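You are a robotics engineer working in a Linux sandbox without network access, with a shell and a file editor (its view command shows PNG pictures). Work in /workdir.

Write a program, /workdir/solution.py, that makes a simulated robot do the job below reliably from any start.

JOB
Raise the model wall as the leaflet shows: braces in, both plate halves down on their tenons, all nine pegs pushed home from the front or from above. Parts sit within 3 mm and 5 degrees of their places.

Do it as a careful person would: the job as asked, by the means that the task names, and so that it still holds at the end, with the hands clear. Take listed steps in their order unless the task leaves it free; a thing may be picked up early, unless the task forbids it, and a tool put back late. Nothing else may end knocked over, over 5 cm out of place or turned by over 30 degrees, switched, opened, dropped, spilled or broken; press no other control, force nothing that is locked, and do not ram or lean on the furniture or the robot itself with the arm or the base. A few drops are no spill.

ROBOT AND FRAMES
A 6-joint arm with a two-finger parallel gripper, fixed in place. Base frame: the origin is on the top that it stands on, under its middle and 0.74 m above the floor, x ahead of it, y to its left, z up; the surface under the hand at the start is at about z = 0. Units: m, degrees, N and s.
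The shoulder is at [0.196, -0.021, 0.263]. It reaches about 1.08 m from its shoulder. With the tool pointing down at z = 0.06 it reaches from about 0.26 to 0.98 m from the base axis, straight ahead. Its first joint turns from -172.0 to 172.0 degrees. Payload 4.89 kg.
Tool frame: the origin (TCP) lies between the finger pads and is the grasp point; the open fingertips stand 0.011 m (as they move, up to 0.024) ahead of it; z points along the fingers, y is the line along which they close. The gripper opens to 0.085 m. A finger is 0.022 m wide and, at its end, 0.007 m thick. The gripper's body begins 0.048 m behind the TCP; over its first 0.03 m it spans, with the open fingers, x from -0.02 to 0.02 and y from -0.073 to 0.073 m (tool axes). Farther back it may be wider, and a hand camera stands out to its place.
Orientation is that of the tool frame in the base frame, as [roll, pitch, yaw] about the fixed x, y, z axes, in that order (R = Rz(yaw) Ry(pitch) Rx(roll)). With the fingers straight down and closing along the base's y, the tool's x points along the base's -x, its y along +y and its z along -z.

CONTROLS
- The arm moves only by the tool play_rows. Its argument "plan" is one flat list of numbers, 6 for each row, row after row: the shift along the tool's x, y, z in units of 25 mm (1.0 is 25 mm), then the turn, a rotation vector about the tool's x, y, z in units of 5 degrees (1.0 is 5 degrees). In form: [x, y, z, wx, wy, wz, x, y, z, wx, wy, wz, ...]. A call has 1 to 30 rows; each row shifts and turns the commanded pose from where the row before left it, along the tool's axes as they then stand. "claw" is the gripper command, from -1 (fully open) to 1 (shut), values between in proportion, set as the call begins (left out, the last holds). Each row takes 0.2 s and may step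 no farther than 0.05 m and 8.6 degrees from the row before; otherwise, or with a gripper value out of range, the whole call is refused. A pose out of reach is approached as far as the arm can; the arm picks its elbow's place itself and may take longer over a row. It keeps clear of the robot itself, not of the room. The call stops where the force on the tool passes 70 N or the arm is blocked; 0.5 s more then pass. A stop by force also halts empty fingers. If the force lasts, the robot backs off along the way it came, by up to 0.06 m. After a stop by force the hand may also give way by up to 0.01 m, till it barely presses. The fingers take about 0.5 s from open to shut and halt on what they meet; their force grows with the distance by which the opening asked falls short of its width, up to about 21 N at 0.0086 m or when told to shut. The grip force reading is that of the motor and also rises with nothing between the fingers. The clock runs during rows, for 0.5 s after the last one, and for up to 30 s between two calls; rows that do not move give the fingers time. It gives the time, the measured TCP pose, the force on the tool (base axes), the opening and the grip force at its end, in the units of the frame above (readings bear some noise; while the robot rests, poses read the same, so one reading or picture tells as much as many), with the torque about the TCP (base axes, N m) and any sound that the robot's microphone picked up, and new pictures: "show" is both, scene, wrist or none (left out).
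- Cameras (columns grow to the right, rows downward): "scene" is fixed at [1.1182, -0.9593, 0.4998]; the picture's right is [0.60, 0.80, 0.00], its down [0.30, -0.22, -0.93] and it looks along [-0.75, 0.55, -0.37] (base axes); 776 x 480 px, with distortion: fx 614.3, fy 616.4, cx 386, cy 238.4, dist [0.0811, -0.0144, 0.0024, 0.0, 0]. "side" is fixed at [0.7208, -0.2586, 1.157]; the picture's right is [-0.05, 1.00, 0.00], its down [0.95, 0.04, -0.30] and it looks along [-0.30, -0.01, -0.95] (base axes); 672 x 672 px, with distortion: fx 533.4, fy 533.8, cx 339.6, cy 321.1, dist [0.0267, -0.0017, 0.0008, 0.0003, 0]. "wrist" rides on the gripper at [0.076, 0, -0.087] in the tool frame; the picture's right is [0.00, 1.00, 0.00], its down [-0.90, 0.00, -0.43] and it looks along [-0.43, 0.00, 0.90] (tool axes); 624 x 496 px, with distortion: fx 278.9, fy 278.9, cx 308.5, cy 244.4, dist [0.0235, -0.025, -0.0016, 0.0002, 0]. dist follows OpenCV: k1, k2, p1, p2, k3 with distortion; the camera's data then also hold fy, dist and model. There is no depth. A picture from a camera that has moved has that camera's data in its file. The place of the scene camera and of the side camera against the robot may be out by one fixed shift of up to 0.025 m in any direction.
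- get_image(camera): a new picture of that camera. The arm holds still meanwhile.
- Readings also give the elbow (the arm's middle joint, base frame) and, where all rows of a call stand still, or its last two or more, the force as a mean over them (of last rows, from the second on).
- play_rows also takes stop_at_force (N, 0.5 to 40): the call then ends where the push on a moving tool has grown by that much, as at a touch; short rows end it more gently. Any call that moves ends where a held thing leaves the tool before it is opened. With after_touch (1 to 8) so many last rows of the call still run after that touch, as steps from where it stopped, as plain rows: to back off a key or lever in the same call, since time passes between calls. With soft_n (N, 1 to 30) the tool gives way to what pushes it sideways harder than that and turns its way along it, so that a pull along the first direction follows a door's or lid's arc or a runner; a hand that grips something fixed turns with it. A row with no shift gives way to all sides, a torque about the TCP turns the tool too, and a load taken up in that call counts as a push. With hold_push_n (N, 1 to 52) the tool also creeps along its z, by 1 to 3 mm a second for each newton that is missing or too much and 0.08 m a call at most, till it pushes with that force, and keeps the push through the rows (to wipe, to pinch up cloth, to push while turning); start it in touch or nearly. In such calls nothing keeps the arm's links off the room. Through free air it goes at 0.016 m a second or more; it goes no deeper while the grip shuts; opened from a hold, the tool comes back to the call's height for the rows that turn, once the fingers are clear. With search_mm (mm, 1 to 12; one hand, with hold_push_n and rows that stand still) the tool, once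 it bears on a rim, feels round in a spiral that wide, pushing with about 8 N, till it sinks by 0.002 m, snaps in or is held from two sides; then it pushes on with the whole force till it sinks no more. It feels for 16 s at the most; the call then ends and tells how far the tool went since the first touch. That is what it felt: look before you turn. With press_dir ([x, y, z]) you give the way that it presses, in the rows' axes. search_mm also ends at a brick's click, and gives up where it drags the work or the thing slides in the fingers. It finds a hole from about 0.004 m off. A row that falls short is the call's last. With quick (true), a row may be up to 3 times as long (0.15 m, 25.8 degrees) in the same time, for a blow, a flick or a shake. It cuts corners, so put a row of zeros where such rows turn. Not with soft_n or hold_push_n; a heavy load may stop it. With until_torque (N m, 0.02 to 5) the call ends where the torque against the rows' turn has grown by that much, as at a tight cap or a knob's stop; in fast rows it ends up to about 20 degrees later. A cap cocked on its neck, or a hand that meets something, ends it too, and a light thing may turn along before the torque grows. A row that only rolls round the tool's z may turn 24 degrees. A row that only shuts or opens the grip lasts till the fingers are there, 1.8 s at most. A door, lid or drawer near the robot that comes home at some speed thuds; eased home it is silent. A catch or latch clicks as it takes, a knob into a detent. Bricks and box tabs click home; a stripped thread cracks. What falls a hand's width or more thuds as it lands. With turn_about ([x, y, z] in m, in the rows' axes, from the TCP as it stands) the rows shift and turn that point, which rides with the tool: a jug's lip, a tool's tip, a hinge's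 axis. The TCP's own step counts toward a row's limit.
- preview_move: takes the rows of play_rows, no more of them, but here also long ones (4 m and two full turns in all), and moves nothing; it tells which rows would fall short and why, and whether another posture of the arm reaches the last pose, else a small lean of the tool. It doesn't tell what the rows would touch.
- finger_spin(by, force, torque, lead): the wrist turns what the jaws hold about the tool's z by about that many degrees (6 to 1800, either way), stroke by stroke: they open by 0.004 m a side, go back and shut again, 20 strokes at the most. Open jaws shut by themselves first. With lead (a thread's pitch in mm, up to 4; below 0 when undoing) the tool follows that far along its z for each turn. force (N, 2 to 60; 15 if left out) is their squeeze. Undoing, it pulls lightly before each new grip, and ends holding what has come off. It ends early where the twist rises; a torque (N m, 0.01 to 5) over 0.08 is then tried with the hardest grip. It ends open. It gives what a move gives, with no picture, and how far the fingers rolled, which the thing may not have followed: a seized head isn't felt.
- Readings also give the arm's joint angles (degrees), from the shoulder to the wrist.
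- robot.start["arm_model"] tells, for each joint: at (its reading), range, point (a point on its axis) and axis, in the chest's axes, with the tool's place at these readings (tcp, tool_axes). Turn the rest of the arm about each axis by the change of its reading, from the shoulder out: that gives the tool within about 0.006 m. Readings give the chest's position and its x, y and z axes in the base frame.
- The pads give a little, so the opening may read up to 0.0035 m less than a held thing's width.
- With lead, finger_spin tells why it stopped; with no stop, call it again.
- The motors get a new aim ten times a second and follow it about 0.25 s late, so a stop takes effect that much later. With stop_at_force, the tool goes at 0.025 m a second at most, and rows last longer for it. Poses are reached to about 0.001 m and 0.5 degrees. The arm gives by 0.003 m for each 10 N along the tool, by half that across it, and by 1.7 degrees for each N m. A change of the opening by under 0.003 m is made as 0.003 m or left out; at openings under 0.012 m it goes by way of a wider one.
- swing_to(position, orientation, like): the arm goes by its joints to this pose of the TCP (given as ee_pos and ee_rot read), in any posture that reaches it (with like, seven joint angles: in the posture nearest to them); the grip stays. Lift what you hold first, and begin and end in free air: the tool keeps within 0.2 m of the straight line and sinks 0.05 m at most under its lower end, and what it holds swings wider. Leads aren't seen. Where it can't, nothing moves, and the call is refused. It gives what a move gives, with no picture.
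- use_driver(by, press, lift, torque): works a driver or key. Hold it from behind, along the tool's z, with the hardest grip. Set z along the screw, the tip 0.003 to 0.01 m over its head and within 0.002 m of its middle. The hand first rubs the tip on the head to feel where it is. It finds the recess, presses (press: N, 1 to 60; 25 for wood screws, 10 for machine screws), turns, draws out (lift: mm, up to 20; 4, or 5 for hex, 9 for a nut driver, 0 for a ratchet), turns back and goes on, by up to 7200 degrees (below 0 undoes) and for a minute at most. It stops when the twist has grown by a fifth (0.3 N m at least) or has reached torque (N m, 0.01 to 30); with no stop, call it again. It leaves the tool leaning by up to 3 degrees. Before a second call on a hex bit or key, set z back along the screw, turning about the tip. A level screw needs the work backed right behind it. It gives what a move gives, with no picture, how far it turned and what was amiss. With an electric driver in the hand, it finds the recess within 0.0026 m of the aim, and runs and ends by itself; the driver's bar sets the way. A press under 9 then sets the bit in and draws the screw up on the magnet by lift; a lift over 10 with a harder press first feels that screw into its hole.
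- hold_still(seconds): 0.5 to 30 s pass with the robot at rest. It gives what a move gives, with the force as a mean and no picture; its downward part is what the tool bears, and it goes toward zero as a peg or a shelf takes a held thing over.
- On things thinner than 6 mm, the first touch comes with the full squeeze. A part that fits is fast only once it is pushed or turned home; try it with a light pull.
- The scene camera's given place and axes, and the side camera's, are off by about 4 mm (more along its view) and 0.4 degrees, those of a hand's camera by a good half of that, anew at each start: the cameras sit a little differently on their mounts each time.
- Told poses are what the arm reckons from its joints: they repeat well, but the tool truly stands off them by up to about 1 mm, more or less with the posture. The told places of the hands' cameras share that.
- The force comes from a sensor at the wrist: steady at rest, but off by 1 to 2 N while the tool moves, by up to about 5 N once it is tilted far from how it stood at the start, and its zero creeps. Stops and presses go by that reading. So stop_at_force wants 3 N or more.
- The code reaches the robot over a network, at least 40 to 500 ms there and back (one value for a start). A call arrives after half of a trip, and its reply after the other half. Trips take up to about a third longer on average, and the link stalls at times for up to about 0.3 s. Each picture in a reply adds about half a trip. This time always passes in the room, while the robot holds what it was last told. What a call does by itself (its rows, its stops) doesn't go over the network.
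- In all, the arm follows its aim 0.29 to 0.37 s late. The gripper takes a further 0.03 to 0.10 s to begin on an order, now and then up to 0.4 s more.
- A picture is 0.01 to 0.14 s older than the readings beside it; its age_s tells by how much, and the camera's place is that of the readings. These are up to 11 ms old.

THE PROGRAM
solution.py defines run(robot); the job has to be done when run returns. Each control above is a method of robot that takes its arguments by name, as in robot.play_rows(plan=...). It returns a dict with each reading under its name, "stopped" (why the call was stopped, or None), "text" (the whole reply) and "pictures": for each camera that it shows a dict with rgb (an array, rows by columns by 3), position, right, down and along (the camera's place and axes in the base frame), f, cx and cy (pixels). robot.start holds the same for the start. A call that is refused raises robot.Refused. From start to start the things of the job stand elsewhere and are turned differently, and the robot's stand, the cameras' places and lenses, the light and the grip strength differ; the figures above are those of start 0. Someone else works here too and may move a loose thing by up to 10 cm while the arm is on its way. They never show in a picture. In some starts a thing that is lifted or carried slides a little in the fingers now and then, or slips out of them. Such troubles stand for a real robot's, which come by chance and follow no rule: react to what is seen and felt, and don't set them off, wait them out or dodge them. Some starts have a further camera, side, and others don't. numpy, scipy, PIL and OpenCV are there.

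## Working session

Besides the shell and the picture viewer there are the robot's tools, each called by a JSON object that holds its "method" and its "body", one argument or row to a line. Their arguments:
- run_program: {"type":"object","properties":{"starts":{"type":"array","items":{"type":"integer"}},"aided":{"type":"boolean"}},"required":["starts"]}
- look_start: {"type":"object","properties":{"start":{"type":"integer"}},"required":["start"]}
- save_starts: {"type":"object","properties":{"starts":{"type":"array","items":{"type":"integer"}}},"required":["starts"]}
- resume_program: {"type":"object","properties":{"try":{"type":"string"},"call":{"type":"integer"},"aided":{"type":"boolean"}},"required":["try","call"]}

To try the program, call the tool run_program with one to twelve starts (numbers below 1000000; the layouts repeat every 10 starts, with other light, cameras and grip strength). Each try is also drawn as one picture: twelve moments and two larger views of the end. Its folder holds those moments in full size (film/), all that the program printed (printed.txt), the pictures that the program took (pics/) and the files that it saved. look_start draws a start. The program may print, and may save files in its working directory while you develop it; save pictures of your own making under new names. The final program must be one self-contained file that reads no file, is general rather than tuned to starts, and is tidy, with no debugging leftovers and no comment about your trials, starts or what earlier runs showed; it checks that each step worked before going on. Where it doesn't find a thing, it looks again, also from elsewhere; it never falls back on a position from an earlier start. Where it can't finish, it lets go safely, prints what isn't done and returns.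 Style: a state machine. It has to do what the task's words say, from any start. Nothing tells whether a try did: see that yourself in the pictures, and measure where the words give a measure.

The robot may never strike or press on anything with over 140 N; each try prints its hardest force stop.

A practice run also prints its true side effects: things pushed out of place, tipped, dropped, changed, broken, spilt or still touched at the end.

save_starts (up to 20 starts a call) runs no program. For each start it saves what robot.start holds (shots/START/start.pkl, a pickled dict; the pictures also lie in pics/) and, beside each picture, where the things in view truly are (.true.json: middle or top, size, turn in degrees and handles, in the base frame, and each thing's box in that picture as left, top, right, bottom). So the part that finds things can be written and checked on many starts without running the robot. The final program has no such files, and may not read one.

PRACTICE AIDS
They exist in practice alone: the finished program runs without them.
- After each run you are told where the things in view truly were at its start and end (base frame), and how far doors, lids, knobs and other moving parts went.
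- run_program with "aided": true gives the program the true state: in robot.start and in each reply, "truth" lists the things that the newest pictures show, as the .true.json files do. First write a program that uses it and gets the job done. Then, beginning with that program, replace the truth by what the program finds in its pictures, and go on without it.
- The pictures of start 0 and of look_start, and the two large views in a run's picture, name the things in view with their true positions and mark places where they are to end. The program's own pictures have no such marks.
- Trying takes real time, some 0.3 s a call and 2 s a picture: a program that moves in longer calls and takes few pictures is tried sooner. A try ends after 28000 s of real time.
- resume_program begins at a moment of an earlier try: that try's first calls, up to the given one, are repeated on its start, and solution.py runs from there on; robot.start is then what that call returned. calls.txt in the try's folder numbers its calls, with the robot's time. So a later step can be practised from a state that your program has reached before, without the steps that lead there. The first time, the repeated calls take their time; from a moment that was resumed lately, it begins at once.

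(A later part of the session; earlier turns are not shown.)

View /workdir/v/scenes.jpg

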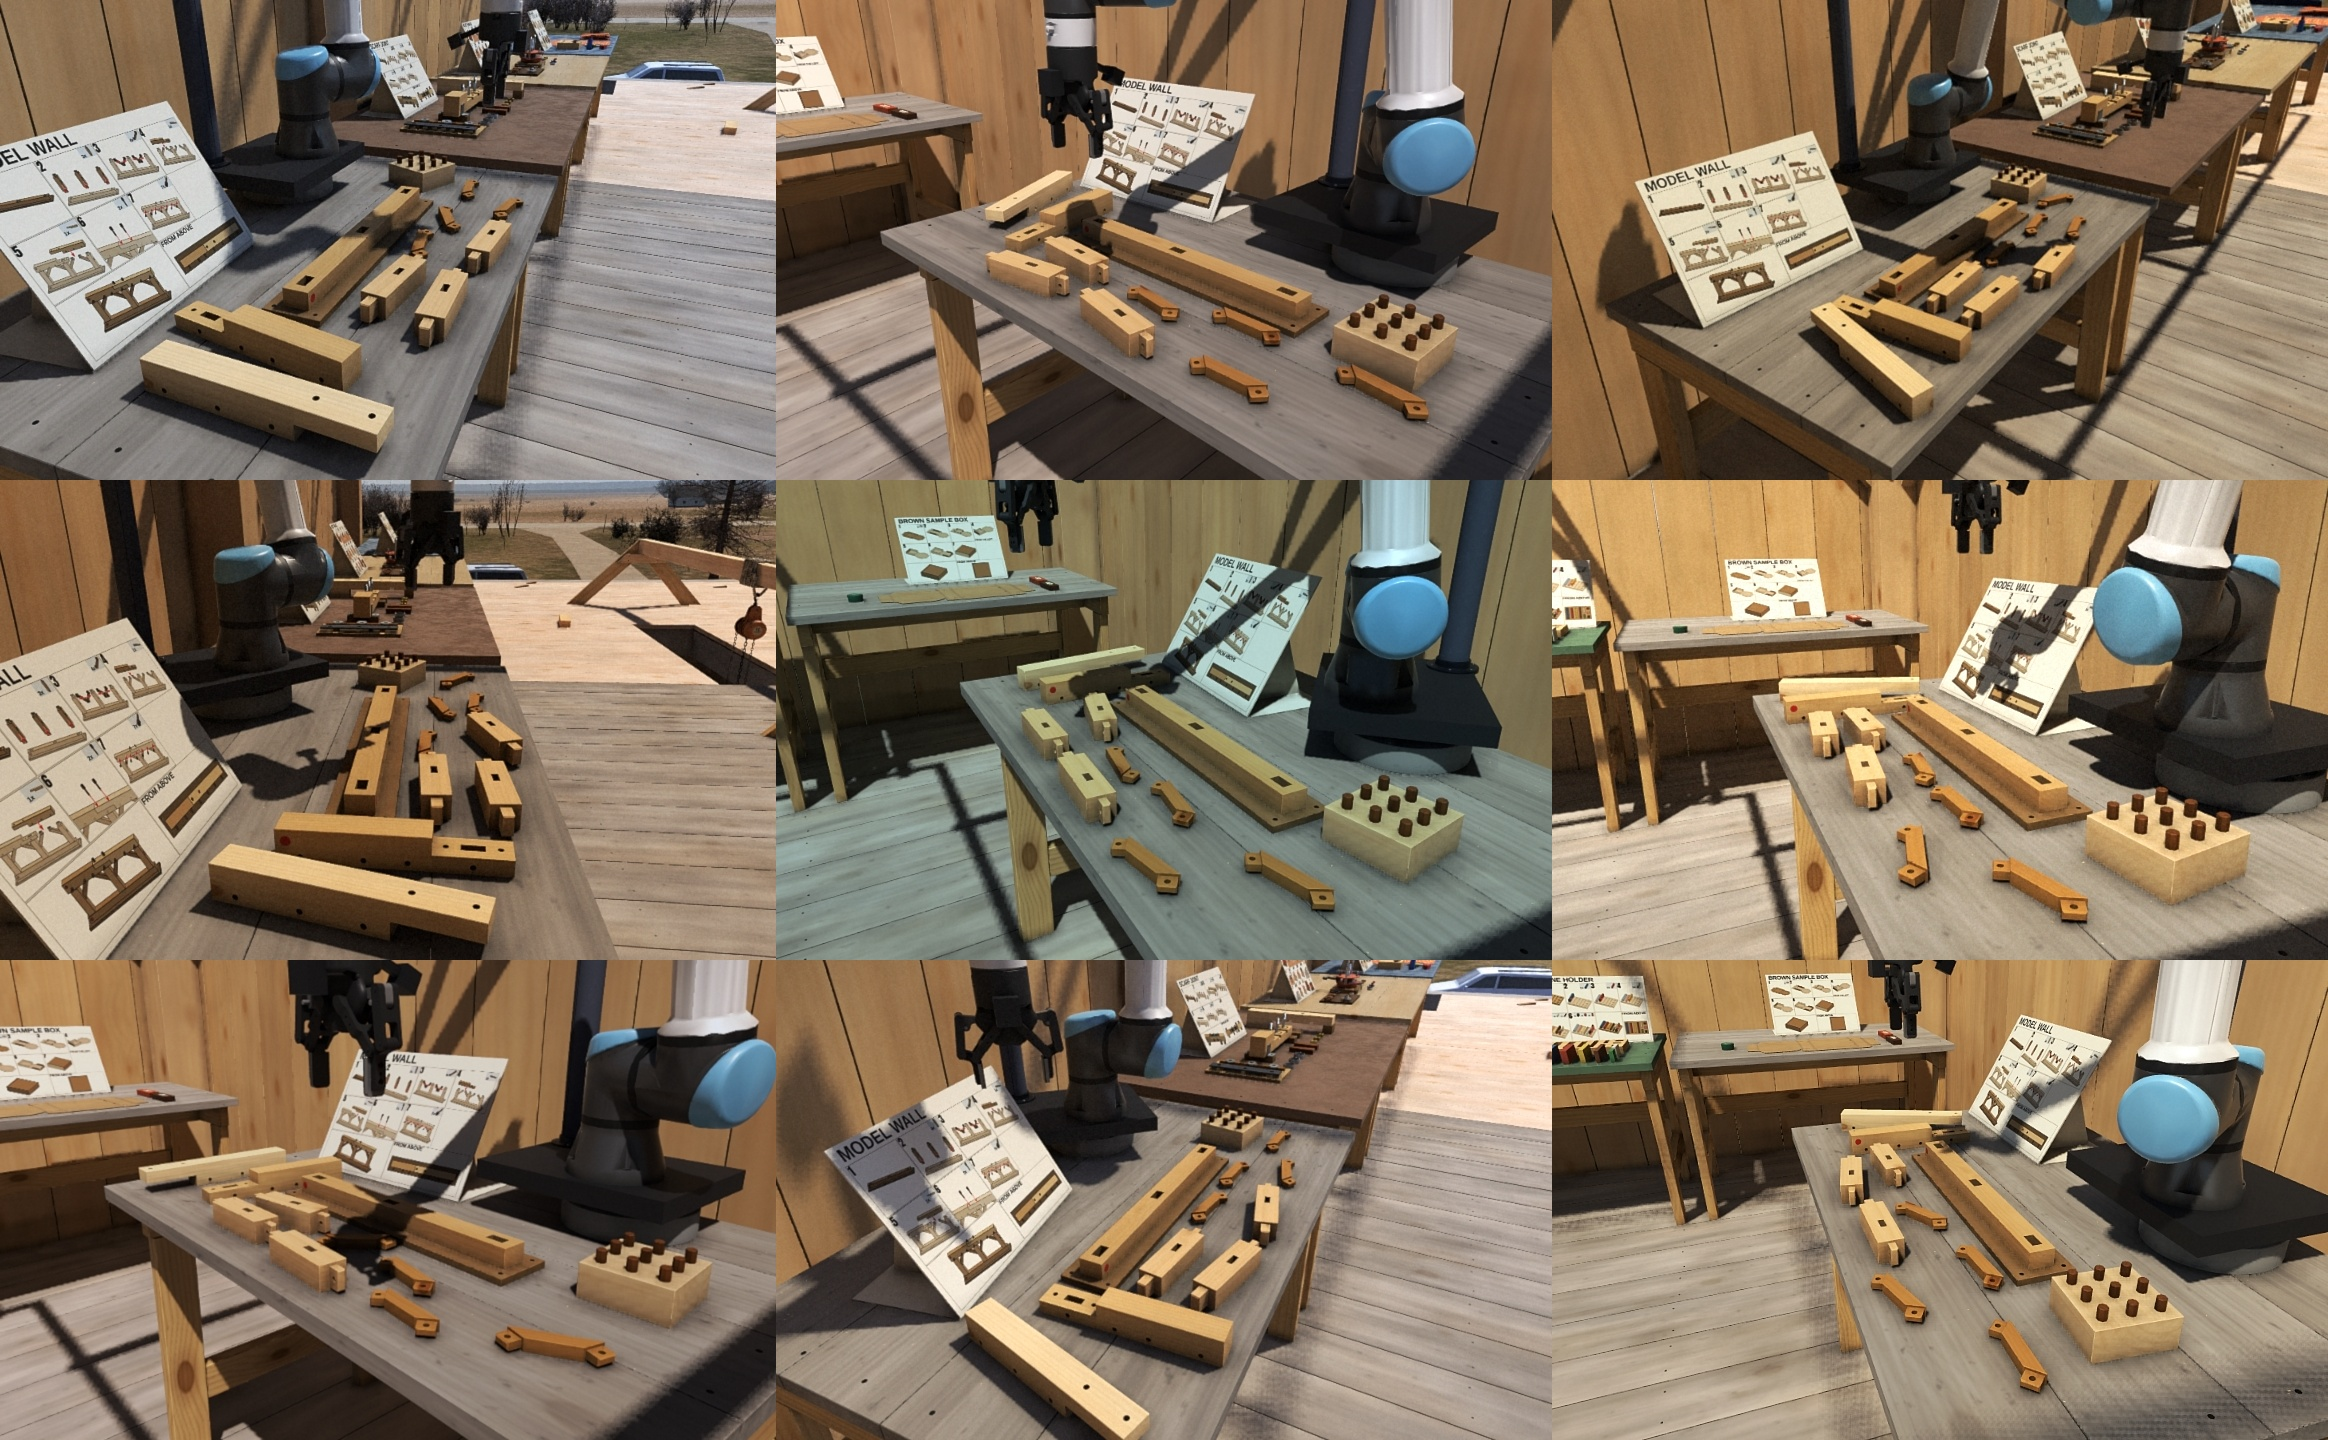

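```bash
cd /workdir; mkdir -p dev; cat > dev/base.py <<'EOF'
import numpy as np, cv2, pickle
from scipy.spatial.transform import Rotation as Rot
def RR(rpy): return Rot.from_euler('xyz',rpy,degrees=True).as_matrix()
def unit(v): v=np.asarray(v,float); return v/np.linalg.norm(v)
def frame(z,x):
    z=unit(z); x=np.asarray(x,float); x=unit(x-z*(x@z)); return np.column_stack([x,np.cross(z,x),z])
CAMP=np.array([0.076,0,-0.087]); CAMR=np.column_stack([[0,1,0],[-0.9034,0,-0.4288],[-0.4288,0,0.9034]])
def campose(c,target,down):
    z=unit(np.array(target)-c); d=np.asarray(down,float); d=unit(d-z*(d@z)); Rc=np.column_stack([np.cross(d,z),d,z])
    R=Rc@CAMR.T; R=Rot.from_matrix(R).as_matrix(); return np.array(c)-R@CAMP,R
class A:
    def __init__(s,robot): s.r=robot; s.last=robot.start; s.n=0
    @property
    def p(s): return np.array(s.last['ee_pos'])
    @property
    def R(s): return RR(s.last['ee_rot'])
    def rows(s,p,R,step=0.04,ang=7):
        p0,R0=s.p,s.R; rv=Rot.from_matrix(R0.T@R).as_rotvec()
        n=int(max(1,np.ceil(np.linalg.norm(p-p0)/step),np.ceil(np.degrees(np.linalg.norm(rv))/ang)))
        out=[]
        for i in range(n):
            Ri=R0@Rot.from_rotvec(rv*i/n).as_matrix()
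            out.append(list(Ri.T@(p-p0)/n/0.025)+list(np.degrees(rv)/n/5))
        return out
    def go(s,p,R=None,step=0.04,**kw):
        R=s.R if R is None else R
        rows=s.rows(np.array(p,float),R,step)
        for i in range(0,len(rows),30):
            s.last=s.r.play_rows(plan=[float(v) for r in rows[i:i+30] for v in r],**kw)
            if s.last['stopped']: print('STOP',s.last['stopped']); break
        return s.last
    def swing(s,p,R,**kw):
        s.last=s.r.swing_to(position=[float(v) for v in p],orientation=[float(v) for v in Rot.from_matrix(R).as_euler('xyz',degrees=True)],**kw); return s.last
    def snap(s,name,cam='wrist'):
        g=s.r.get_image(camera=cam); pic=g['pictures'][cam]
        pic=dict(pic); pic['ee_pos']=s.p; pic['ee_R']=s.R
        pickle.dump(pic,open(name+'.pkl','wb')); return g
EOF
cat > dev/ex1.py <<'EOF'
def run(robot):
    a=A(robot)
    print(robot.start.keys(), [m for m in dir(robot) if not m.startswith('_')])
    a.go([0.3,-0.46,0.3]); print(a.last['text'])
    a.go([0.3,-0.46,0.3],RR([180,0,90])); print(a.last['text'])
    a.go([0.3,-0.46,0.3],RR([180,0,5])); print(a.last['text'])
    n=unit([0.8,0,0.6])
    p,R=campose(np.array([0.02,-0.48,0.13])+n*0.33,[0.02,-0.48,0.13],[0,0,-1])
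    a.go(p,R); print(a.last['text']); g=a.snap('leaf0'); print(g.keys(),g['text'])
EOF
cat dev/base.py dev/ex1.py > solution.py
python3 - <<'EOF'
import pickle,numpy as np,cv2
s=pickle.load(open('/workdir/shots/0/start.pkl','rb'))
def ray(p,u,v):
    K=np.array([[p['f'],0,p['cx']],[0,p['fy'],p['cy']],[0,0,1]]);x=cv2.undistortPoints(np.array([[[u,v]]],float),K,p['dist'])[0,0]
    return p['position'],x[0]*p['right']+x[1]*p['down']+p['along']
def tri(a,b):
    A=np.zeros((3,3));B=np.zeros(3)
    for o,d in (a,b):
        d=d/np.linalg.norm(d);M=np.eye(3)-np.outer(d,d);A+=M;B+=M@o
    return np.linalg.solve(A,B)
P=s['pictures']
print(tri(ray(P['side'],108,67),ray(P['scene'],63,129)))
print(tri(ray(P['side'],147,199),ray(P['scene'],121,295)))
print(tri(ray(P['side'],319,194),ray(P['scene'],319,232)))
EOF
```

```text
[-0.07161934 -0.76351838  0.27549159]
[ 0.07641438 -0.75162465  0.01506287]
[ 0.04806688 -0.33982677  0.0260338 ]
```

```bash
cd /workdir; cat > dev/ex1.py <<'EOF'
def run(robot):
    a=A(robot)
    print(robot.start.keys(), [m for m in dir(robot) if not m.startswith('_')])
    a.go([0.3,-0.46,0.33]); print(a.last['text'])
    a.go([0.3,-0.46,0.33],RR([180,0,90])); print(a.last['text'])
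    a.go([0.3,-0.46,0.33],RR([180,0,5])); print(a.last['text'])
    TL=np.array([-0.0716,-0.7635,0.2755]);BL=np.array([0.0764,-0.7516,0.015]);BR=np.array([0.048,-0.34,0.02])
    u=BR-BL;v=TL-BL;n=unit(np.cross(u,v)); print(n)
    k=0
    for (s,t,d) in [(0.5,0.5,0.30),(0.25,0.75,0.2),(0.5,0.75,0.2),(0.78,0.75,0.2),(0.7,0.45,0.2),(0.45,0.45,0.2),(0.2,0.45,0.2),(0.28,0.22,0.2),(0.72,0.22,0.2)]:
        c=BL+s*u+t*v
        nn=unit(n+np.array([0,0,0.3]))
        p,R=campose(c+nn*d,c,-v)
        a.go(p,R); print(a.last['text']); g=a.snap('leaf%d'%k); k+=1
    print(g.keys(),g['text'])
EOF
cat dev/base.py dev/ex1.py > solution.py
```

```text
(no output)
```

{"method": "run_program", "body": {
  "starts": [0],
  "aided": true
}}

```text
start 0: the program ran to its end; ended at 35 s after 21 calls; force stops 0; side effects: none; picture: runs/002_start0/film.png
truly, at the start (base frame, m): model post middle [0.494, -0.444, 0.02], turned 77.0 degrees; model post middle [0.378, -0.414, 0.02], turned 82.0 degrees; model post middle [0.486, -0.189, 0.02], turned 109.0 degrees; knee brace middle [0.399, -0.215, 0.009], turned 92.0 degrees; knee brace middle [0.379, -0.029, 0.009], turned 77.0 degrees; knee brace middle [0.466, -0.003, 0.009], turned 70.0 degrees; knee brace middle [0.457, 0.142, 0.009], turned 98.0 degrees; lower plate half middle [0.303, -0.624, 0.024], turned -176.0 degrees; upper plate half middle [0.31, -0.766, 0.024], turned 165.0 degrees; headed peg middle [0.282, 0.13, 0.037], turned 94.0 degrees; headed peg middle [0.242, 0.127, 0.037], turned 94.0 degrees; headed peg middle [0.202, 0.125, 0.037], turned 94.0 degrees; headed peg middle [0.28, 0.17, 0.037], turned 94.0 degrees; headed peg middle [0.24, 0.167, 0.037], turned 94.0 degrees;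 headed peg middle [0.2, 0.165, 0.037], turned 94.0 degrees; headed peg middle [0.277, 0.21, 0.037], turned 94.0 degrees
truly, at the end (base frame, m): model post middle [0.494, -0.444, 0.02], turned 77.0 degrees; model post middle [0.378, -0.414, 0.02], turned 82.0 degrees; model post middle [0.486, -0.189, 0.02], turned 109.0 degrees; knee brace middle [0.399, -0.215, 0.009], turned 92.0 degrees; knee brace middle [0.379, -0.029, 0.009], turned 77.0 degrees; knee brace middle [0.466, -0.003, 0.009], turned 70.0 degrees; knee brace middle [0.457, 0.142, 0.009], turned 98.0 degrees; lower plate half middle [0.303, -0.624, 0.024], turned -176.0 degrees; upper plate half middle [0.31, -0.766, 0.024], turned 165.0 degrees; headed peg middle [0.282, 0.13, 0.037], turned 94.0 degrees; headed peg middle [0.242, 0.127, 0.037], turned 94.0 degrees; headed peg middle [0.202, 0.125, 0.037], turned 94.0 degrees; headed peg middle [0.28, 0.17, 0.037], turned 94.0 degrees; headed peg middle [0.24, 0.167, 0.037], turned 94.0 degrees; headed peg middle [0.2, 0.165, 0.037], turned 94.0 degrees; headed peg middle [0.277, 0.21, 0.037], turned 94.0 degrees
1: the arm would meet the robot's body; short by 0.035 m and 0.0 degrees)
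joints allow a turn about the tool's z of: [90.0, 0.0]
chest position: [0.0, 0.0, 0.263]
chest axes: [[1.0, 0.0, 0.0], [0.0, 1.0, 0.0], [0.0, 0.0, 1.0]]
t: 24.8
ee_pos: [0.0775, -0.4626, 0.1727]
ee_rot: [179.0, -72.4, -175.1]
ft_force: [-3.5, 1.3, 0.4]
moment: [0.0, -0.25, 0.27]
grip_width: 0.0851
gripper_force: 0.0
joint angles: [-76.2, 29.5, 0.0, 120.4, 121.4, 159.9, -60.2]
elbow: [0.1169, -0.202, 0.6331]
joints allow a turn about the tool's z of: [80.0, -10.0]
chest position: [0.0, 0.0, 0.263]
chest axes: [[1.0, 0.0, 0.0], [0.0, 1.0, 0.0], [0.0, 0.0, 1.0]]
t: 27.0
ee_pos: [0.0825, -0.5672, 0.1706]
ee_rot: [178.5, -73.1, -175.0]
ft_force: [-3.5, 2.0, 0.5]
moment: [-0.03, -0.22, 0.37]
grip_width: 0.0851
gripper_force: 0.1
joint angles: [-78.1, 38.5, 0.0, 103.9, 116.6, 161.2, -63.4]
elbow: [0.1222, -0.2581, 0.5949]
joints allow a turn about the tool's z of: [80.0, 0.0]
chest position: [0.0, 0.0, 0.263]
chest axes: [[1.0, -0.0001, 0.0], [0.0001, 1.0, 0.0], [0.0, 0.0, 1.0]]
t: 29.6
ee_pos: [0.0906, -0.6608, 0.1703]
ee_rot: [178.5, -73.1, -174.6]
ft_force: [-3.2, 2.2, 0.6]
moment: [-0.01, -0.23, 0.38]
grip_width: 0.0851
gripper_force: 0.0
joint angles: [-79.0, 47.0, 0.0, 87.4, 112.2, 161.7, -67.2]
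elbow: [0.1259, -0.304, 0.5531]
out of reach, approached as far as the arm can: row 3 (row 3: the arm would meet the robot's body; short by 0.009 m and 0.0 degrees)
joints allow a turn about the tool's z of: [90.0, 0.0]
chest position: [0.0, 0.0, 0.263]
chest axes: [[1.0, 0.0, 0.0], [0.0, 1.0, 0.0], [0.0, 0.0, 1.0]]
t: 31.9
ee_pos: [0.1223, -0.6321, 0.1106]
ee_rot: [178.8, -73.2, -174.8]
ft_force: [-3.9, 1.8, 1.1]
moment: [-0.01, -0.33, 0.33]
grip_width: 0.0851
gripper_force: 0.1
joint angles: [-75.9, 51.0, 0.0, 88.9, 109.6, 160.5, -58.6]
elbow: [0.147, -0.3181, 0.5311]
joints allow a turn about the tool's z of: [80.0, -10.0]
chest position: [0.0, 0.0, 0.263]
chest axes: [[1.0, 0.0, 0.0], [0.0, 1.0, 0.0], [0.0, 0.0, 1.0]]
t: 34.5
ee_pos: [0.1104, -0.4523, 0.113]
ee_rot: [178.9, -72.6, -175.0]
ft_force: [-3.3, 1.4, 0.5]
moment: [0.01, -0.26, 0.25]
grip_width: 0.0851
gripper_force: 0.0
joint angles: [-72.2, 37.2, 0.0, 117.8, 117.5, 157.9, -50.7]
elbow: [0.145, -0.2421, 0.6021]
joints allow a turn about the tool's z of: [70.0, -20.0]
chest position: [0.0, 0.0, 0.263]
chest axes: [[1.0, 0.0, 0.0], [0.0, 1.0, 0.0], [0.0, 0.0, 1.0]]
dict_keys(['stopped', 'text', 'taken', 'truth', 'pictures']) taken
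```

```bash
cd /workdir; ls runs/002_start0 runs/002_start0/pics; head -30 runs/002_start0/printed.txt; cat runs/002_start0/calls.txt | cut -c1-200 | head -8; python3 -c "
import cv2,numpy as np,pickle
ims=[pickle.load(open(f'runs/002_start0/leaf{i}.pkl','rb'))['rgb'][:400,:,::-1] for i in range(0,9)]
g=np.vstack([np.hstack(ims[3*r:3*r+3]) for r in range(3)])
cv2.imwrite('v/a.png',g)
"
```

```text
runs/002_start0:
calls.txt
film
film.png
leaf0.pkl
leaf1.pkl
leaf2.pkl
leaf3.pkl
leaf4.pkl
leaf5.pkl
leaf6.pkl
leaf7.pkl
leaf8.pkl
pics
printed.txt
solution.py

runs/002_start0/pics:
000_scene.json
000_scene.png
000_side.json
000_side.png
000_wrist.json
000_wrist.png
007_wrist.json
007_wrist.png
009_wrist.json
009_wrist.png
011_wrist.json
011_wrist.png
014_wrist.json
014_wrist.png
016_wrist.json
016_wrist.png
018_wrist.json
018_wrist.png
021_wrist.json
021_wrist.png
023_wrist.json
023_wrist.png
026_wrist.json
026_wrist.png
dict_keys(['stopped', 'text', 't', 'ee_pos', 'ee_rot', 'ft_force', 'moment', 'grip_width', 'gripper_force', 'joint angles', 'elbow', 'chest position', 'chest axes', 'truth', 'pictures', 'arm_model']) ['Refused', 'start']
t: 2.0
ee_pos: [0.3005, -0.4592, 0.3296]
ee_rot: [-179.9, -0.1, 179.9]
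ft_force: [-0.5, -0.1, 0.0]
moment: [0.01, -0.06, -0.01]
grip_width: 0.0851
gripper_force: 0.2
joint angles: [-77.3, 3.5, 0.0, 103.7, 107.3, 90.1, -77.2]
elbow: [0.0731, -0.0241, 0.6869]
joints allow a turn about the tool's z of: [250.0, -90.0]
chest position: [0.0, 0.0, 0.263]
chest axes: [[1.0, 0.0001, 0.0], [-0.0001, 1.0, 0.0], [0.0, 0.0, 1.0]]
t: 5.7
ee_pos: [0.2992, -0.4605, 0.3295]
ee_rot: [-179.9, 0.2, 90.0]
ft_force: [-0.3, 0.0, 0.1]
moment: [0.01, -0.02, 0.0]
grip_width: 0.0851
gripper_force: 0.1
joint angles: [-77.4, 3.6, 0.0, 103.6, 107.3, 90.2, 12.6]
elbow: [0.0731, -0.0241, 0.6869]
joints allow a turn about the tool's z of: [160.0, -180.0]
chest position: [0.0, 0.0, 0.263]
chest axes: [[1.0, 0.0, 0.0], [0.0, 1.0, 0.0], [0.0, 0.0, 1.0]]
t: 9.3
ee_pos: [0.3005, -0.4594, 0.3293]
ee_rot: [-179.9, -0.3, 4.9]
ft_force: [0.3, -0.1, 0.3]
moment: [0.02, 0.05, -0.02]
1 2.0 s play_rows
2 5.7 s play_rows
3 9.3 s play_rows
4 15.6 s play_rows
5 16.1 s get_image
6 18.1 s play_rows
7 18.6 s get_image
8 20.0 s play_rows
```

View /workdir/v/a.png

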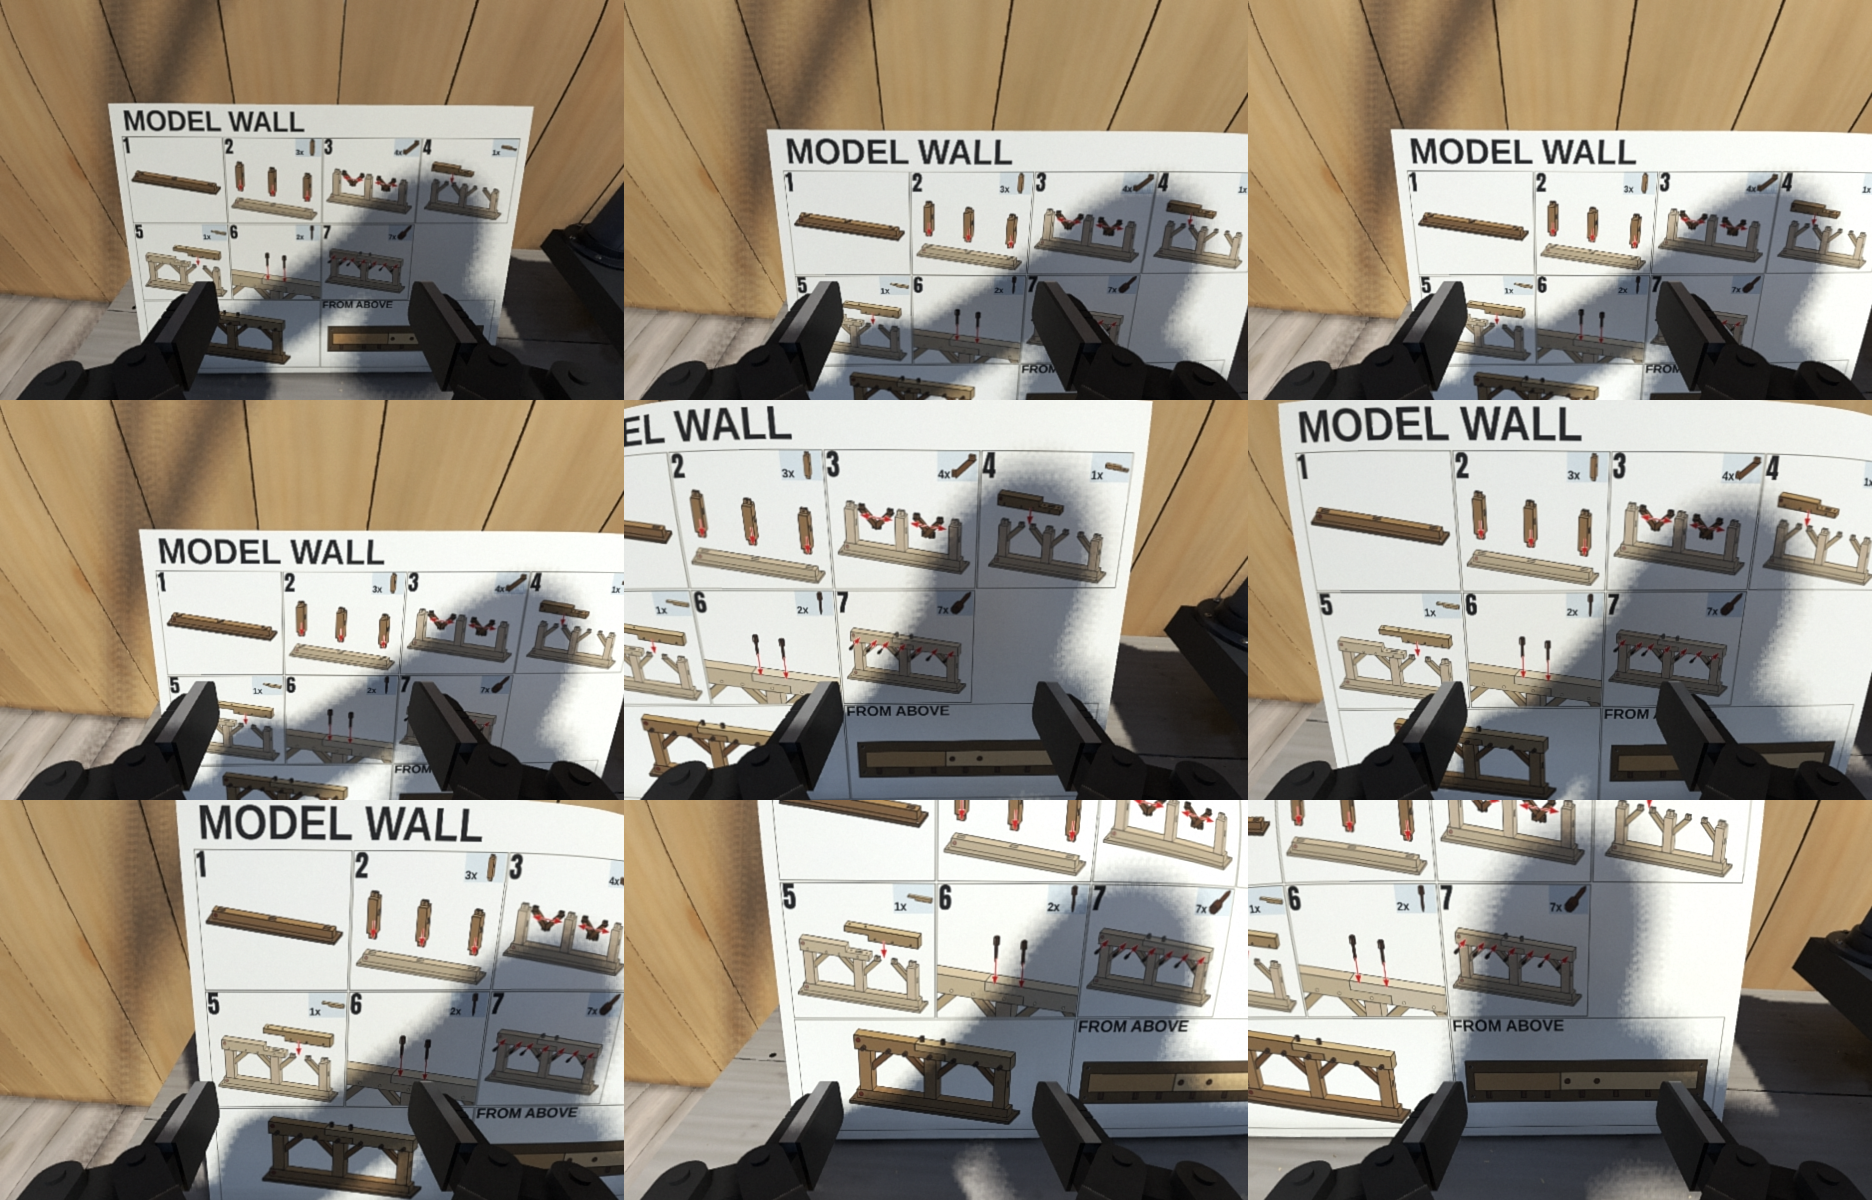

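```bash
cd /workdir; python3 -c "
import cv2,numpy as np,pickle
def L(i): return pickle.load(open(f'runs/002_start0/leaf{i}.pkl','rb'))['rgb'][:,:,::-1]
def c(i,x,y,w=200,h=130,g=0.75):
    im=cv2.resize(L(i)[y:y+h,x:x+w],(800,520),interpolation=cv2.INTER_CUBIC); return (255*(im/255.)**g).astype('uint8')
g=np.vstack([np.hstack([c(4,190,60),c(4,330,60)]),np.hstack([c(7,215,210),c(8,185,90)])])
cv2.imwrite('v/a.png',g)
"
```

```text
(no output)
```

View /workdir/v/a.png

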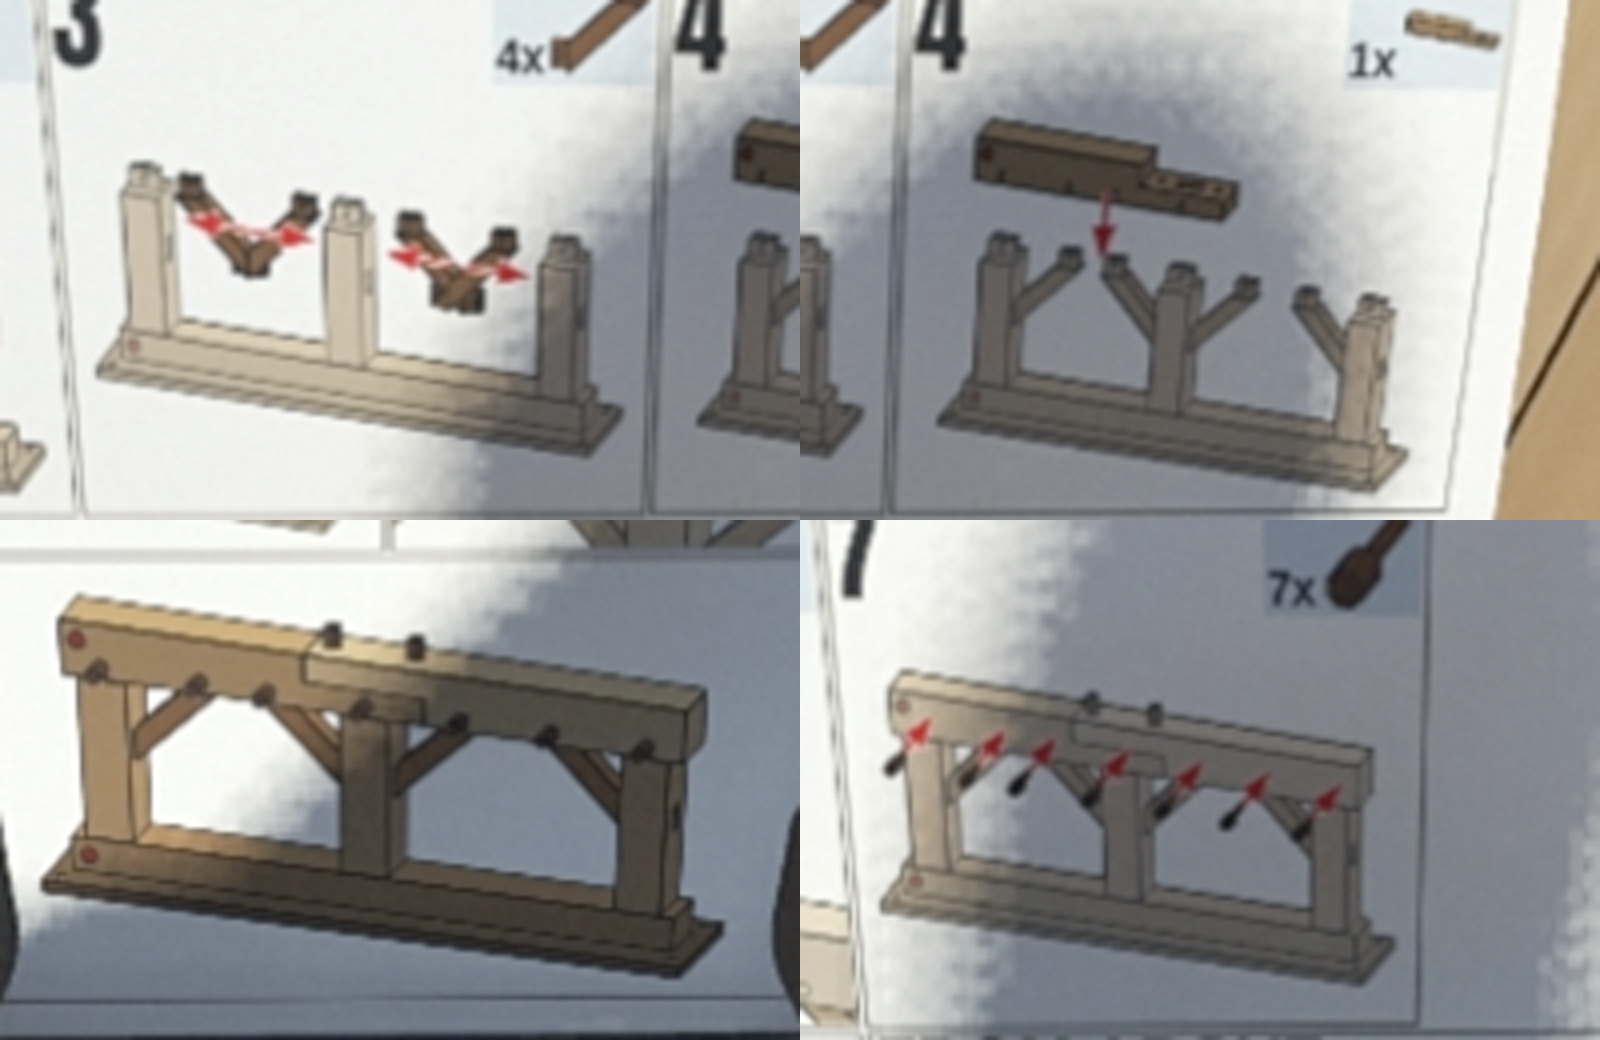

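```bash
cd /workdir; cat > dev/ex2.py <<'EOF'
def run(robot):
    a=A(robot)
    a.go([0.35,-0.46,0.3])
    def view(name,t,az,el,d,down=None):
        t=np.array(t); az=np.radians(az); el=np.radians(el)
        v=np.array([np.cos(az)*np.cos(el),np.sin(az)*np.cos(el),np.sin(el)])
        dn=[np.cos(az),np.sin(az),-1] if down is None else down
        p,R=campose(t+v*d,t,dn)
        if np.linalg.norm(p-a.p)>0.1:
            a.go([a.p[0],a.p[1],max(a.p[2],0.17)]); a.go([p[0],p[1],max(p[2],0.17)],R)
        a.go(p,R); print(name,a.last['ee_pos'],np.round(p,4),a.last['joint angles'],'reach' in a.last['text']); a.snap(name)
    X=[1,0,0]
    view('post_a',[0.494,-0.444,0.02],0,90,0.2,X)
    view('post_b',[0.494,-0.444,0.02],180,60,0.22,X)
    view('post_c',[0.494,-0.444,0.02],0,60,0.22,X)
    view('post_d',[0.494,-0.444,0.02],0,35,0.22,X)
    view('lo_a',[0.303,-0.66,0.024],0,90,0.26,X)
    view('lo_b',[0.22,-0.63,0.024],0,90,0.22,X)
    view('lo_c',[0.42,-0.7,0.024],0,60,0.24,X)
    view('sill_a',[0.28,-0.42,0.04],0,90,0.2,X)
    view('sill_b',[0.28,-0.42,0.04],0,55,0.2,X)
    view('sill_c',[0.29,-0.22,0.04],0,60,0.32,X)
    view('sill_d',[0.29,-0.22,0.04],0,90,0.2,X)
    view('br_a',[0.399,-0.215,0.01],0,90,0.18,X)
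    view('br_b',[0.466,-0.003,0.01],0,90,0.17,X)
    view('br_c',[0.466,-0.003,0.01],0,45,0.17,X)
    view('br_d',[0.466,-0.003,0.01],180,70,0.19,X)
    view('sill_e',[0.30,0.0,0.04],0,70,0.2,X)
    view('peg_a',[0.25,0.17,0.05],0,80,0.2,X)
    view('peg_b',[0.25,0.17,0.05],0,40,0.2,X)
    view('all',[0.4,-0.2,0.0],0,90,0.55,X)
EOF
cat dev/base.py dev/ex2.py > solution.py
```

```text
(no output)
```

{"method": "run_program", "body": {
  "starts": [0],
  "aided": true
}}

```text
start 0: the program ran to its end; ended at 93 s after 63 calls; force stops 0; side effects: none; picture: runs/003_start0/film.png
truly, at the start (base frame, m): model post middle [0.494, -0.444, 0.02], turned 77.0 degrees; model post middle [0.378, -0.414, 0.02], turned 82.0 degrees; model post middle [0.486, -0.189, 0.02], turned 109.0 degrees; knee brace middle [0.399, -0.215, 0.009], turned 92.0 degrees; knee brace middle [0.379, -0.029, 0.009], turned 77.0 degrees; knee brace middle [0.466, -0.003, 0.009], turned 70.0 degrees; knee brace middle [0.457, 0.142, 0.009], turned 98.0 degrees; lower plate half middle [0.303, -0.624, 0.024], turned -176.0 degrees; upper plate half middle [0.31, -0.766, 0.024], turned 165.0 degrees; headed peg middle [0.282, 0.13, 0.037], turned 94.0 degrees; headed peg middle [0.242, 0.127, 0.037], turned 94.0 degrees; headed peg middle [0.202, 0.125, 0.037], turned 94.0 degrees; headed peg middle [0.28, 0.17, 0.037], turned 94.0 degrees; headed peg middle [0.24, 0.167, 0.037], turned 94.0 degrees; headed peg middle [0.2, 0.165, 0.037], turned 94.0 degrees; headed peg middle [0.277, 0.21, 0.037], turned 94.0 degrees
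truly, at the end (base frame, m): model post middle [0.494, -0.444, 0.02], turned 77.0 degrees; model post middle [0.378, -0.414, 0.02], turned 82.0 degrees; model post middle [0.486, -0.189, 0.02], turned 109.0 degrees; knee brace middle [0.399, -0.215, 0.009], turned 92.0 degrees; knee brace middle [0.379, -0.029, 0.009], turned 77.0 degrees; knee brace middle [0.466, -0.003, 0.009], turned 70.0 degrees; knee brace middle [0.457, 0.142, 0.009], turned 98.0 degrees; lower plate half middle [0.303, -0.624, 0.024], turned -176.0 degrees; upper plate half middle [0.31, -0.766, 0.024], turned 165.0 degrees; headed peg middle [0.282, 0.13, 0.037], turned 94.0 degrees; headed peg middle [0.242, 0.127, 0.037], turned 94.0 degrees; headed peg middle [0.202, 0.125, 0.037], turned 94.0 degrees; headed peg middle [0.28, 0.17, 0.037], turned 94.0 degrees; headed peg middle [0.24, 0.167, 0.037], turned 94.0 degrees; headed peg middle [0.2, 0.165, 0.037], turned 94.0 degrees; headed peg middle [0.277, 0.21, 0.037], turned 94.0 degrees
post_a [0.5246, -0.4446, 0.1096] [ 0.5254 -0.444   0.1088] [-48.7, 42.5, 0.0, 81.5, 106.9, 109.0, -45.7] False
post_b [0.4665, -0.4433, 0.1295] [ 0.4667 -0.444   0.1299] [-62.1, 27.0, 0.0, 107.4, 136.6, 85.8, -61.7] False
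post_c [0.5746, -0.4442, 0.0983] [ 0.5756 -0.444   0.0986] [-41.1, 67.0, 0.0, 40.8, 59.8, 122.6, -26.2] False
post_d [0.5882, -0.4438, 0.0772] [ 0.6011 -0.444   0.0567] [-39.3, 89.3, 0.0, 2.4, 29.4, 126.0, -17.0] True
lo_a [0.3344, -0.6604, 0.1726] [ 0.3344 -0.66    0.1728] [-70.2, 43.7, 0.0, 71.0, 105.8, 114.2, -68.4] False
lo_b [0.2521, -0.6297, 0.1326] [ 0.2514 -0.63    0.1328] [-76.0, 38.8, 0.0, 87.3, 119.5, 114.4, -74.7] False
lo_c [0.4637, -0.687, 0.1675] [ 0.5116 -0.7     0.1199] [-57.9, 80.2, 0.0, 3.6, 52.1, 130.4, -45.8] True
sill_a [0.3117, -0.4204, 0.1282] [ 0.3114 -0.42    0.1288] [-63.9, 23.4, 0.0, 113.4, 124.6, 112.6, -61.3] False
sill_b [0.3572, -0.4201, 0.0951] [ 0.3566 -0.42    0.0948] [-51.2, 44.8, 0.0, 90.1, 87.1, 133.1, -31.6] False
sill_c [0.4222, -0.2203, 0.2058] [ 0.4216 -0.22    0.2052] [-34.3, 27.7, 0.0, 96.2, 73.9, 117.5, -21.3] False
sill_d [0.3211, -0.2196, 0.1281] [ 0.3214 -0.22    0.1288] [-49.2, 8.9, 0.0, 132.6, 124.1, 109.2, -46.1] False
br_a [0.4309, -0.2151, 0.0796] [ 0.4304 -0.215   0.0788] [-39.4, 24.8, 0.0, 118.9, 123.5, 105.6, -36.5] False
br_b [0.4981, -0.0037, 0.0688] [ 0.4974 -0.003   0.0688] [-14.7, 27.4, 0.0, 115.1, 117.8, 96.2, -13.4] False
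br_c [0.5293, -0.0032, 0.0295] [ 0.5298 -0.003   0.0294] [-11.3, 59.8, 0.0, 74.0, 63.9, 100.8, -3.8] False
br_d [0.4684, -0.0036, 0.0948] [ 0.4685 -0.003   0.0948] [-18.7, 13.7, 0.0, 133.8, 142.1, 91.5, -18.7] False
sill_e [0.3603, -0.0002, 0.1122] [0.3598 0.     0.1127] [-16.4, 19.8, 0.0, 122.7, 98.2, 101.7, -11.6] False
peg_a [0.2968, 0.17, 0.1327] [0.2963 0.17   0.132 ] [5.1, 7.4, 0.0, 131.9, 103.8, 86.6, 4.5] False
peg_b [0.3384, 0.1706, 0.0826] [0.3382 0.17   0.0831] [4.1, 43.2, 0.0, 104.9, 72.7, 86.2, 1.1] False
all [0.4316, -0.2001, 0.4382] [ 0.4314 -0.2     0.4388] [-37.8, 1.6, 0.0, 87.9, 69.1, 105.3, -35.0] False
```

```bash
cd /workdir; cat > dev/mont.py <<'EOF'
import cv2,numpy as np,pickle,sys
def load(f):
    if f.endswith('.png') or f.endswith('.jpg'): return cv2.imread(f)
    return np.ascontiguousarray(pickle.load(open(f,'rb'))['rgb'][:,:,::-1])
def mont(ims,cols,out='v/a.png',labels=None):
    h=max(i.shape[0] for i in ims); w=max(i.shape[1] for i in ims)
    rows=-(-len(ims)//cols); g=np.zeros((rows*h,cols*w,3),'uint8')
    for k,i in enumerate(ims):
        y,x=k//cols*h,k%cols*w; g[y:y+i.shape[0],x:x+i.shape[1]]=i
        if labels: cv2.putText(g,str(labels[k]),(x+4,y+14),0,0.5,(0,255,255),1)
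    cv2.imwrite(out,g)
EOF
python3 -c "
import sys; sys.path.insert(0,'dev')
from mont import *
N='post_a post_b post_c post_d br_b br_c br_d lo_a lo_c'.split()
mont([load(f'runs/003_start0/{n}.pkl')[60:380] for n in N],3,labels=N)
N='sill_a sill_b sill_c sill_e peg_a peg_b'.split()
mont([load(f'runs/003_start0/{n}.pkl')[60:380] for n in N],3,'v/b.png',labels=N)
"
```

```text
(no output)
```

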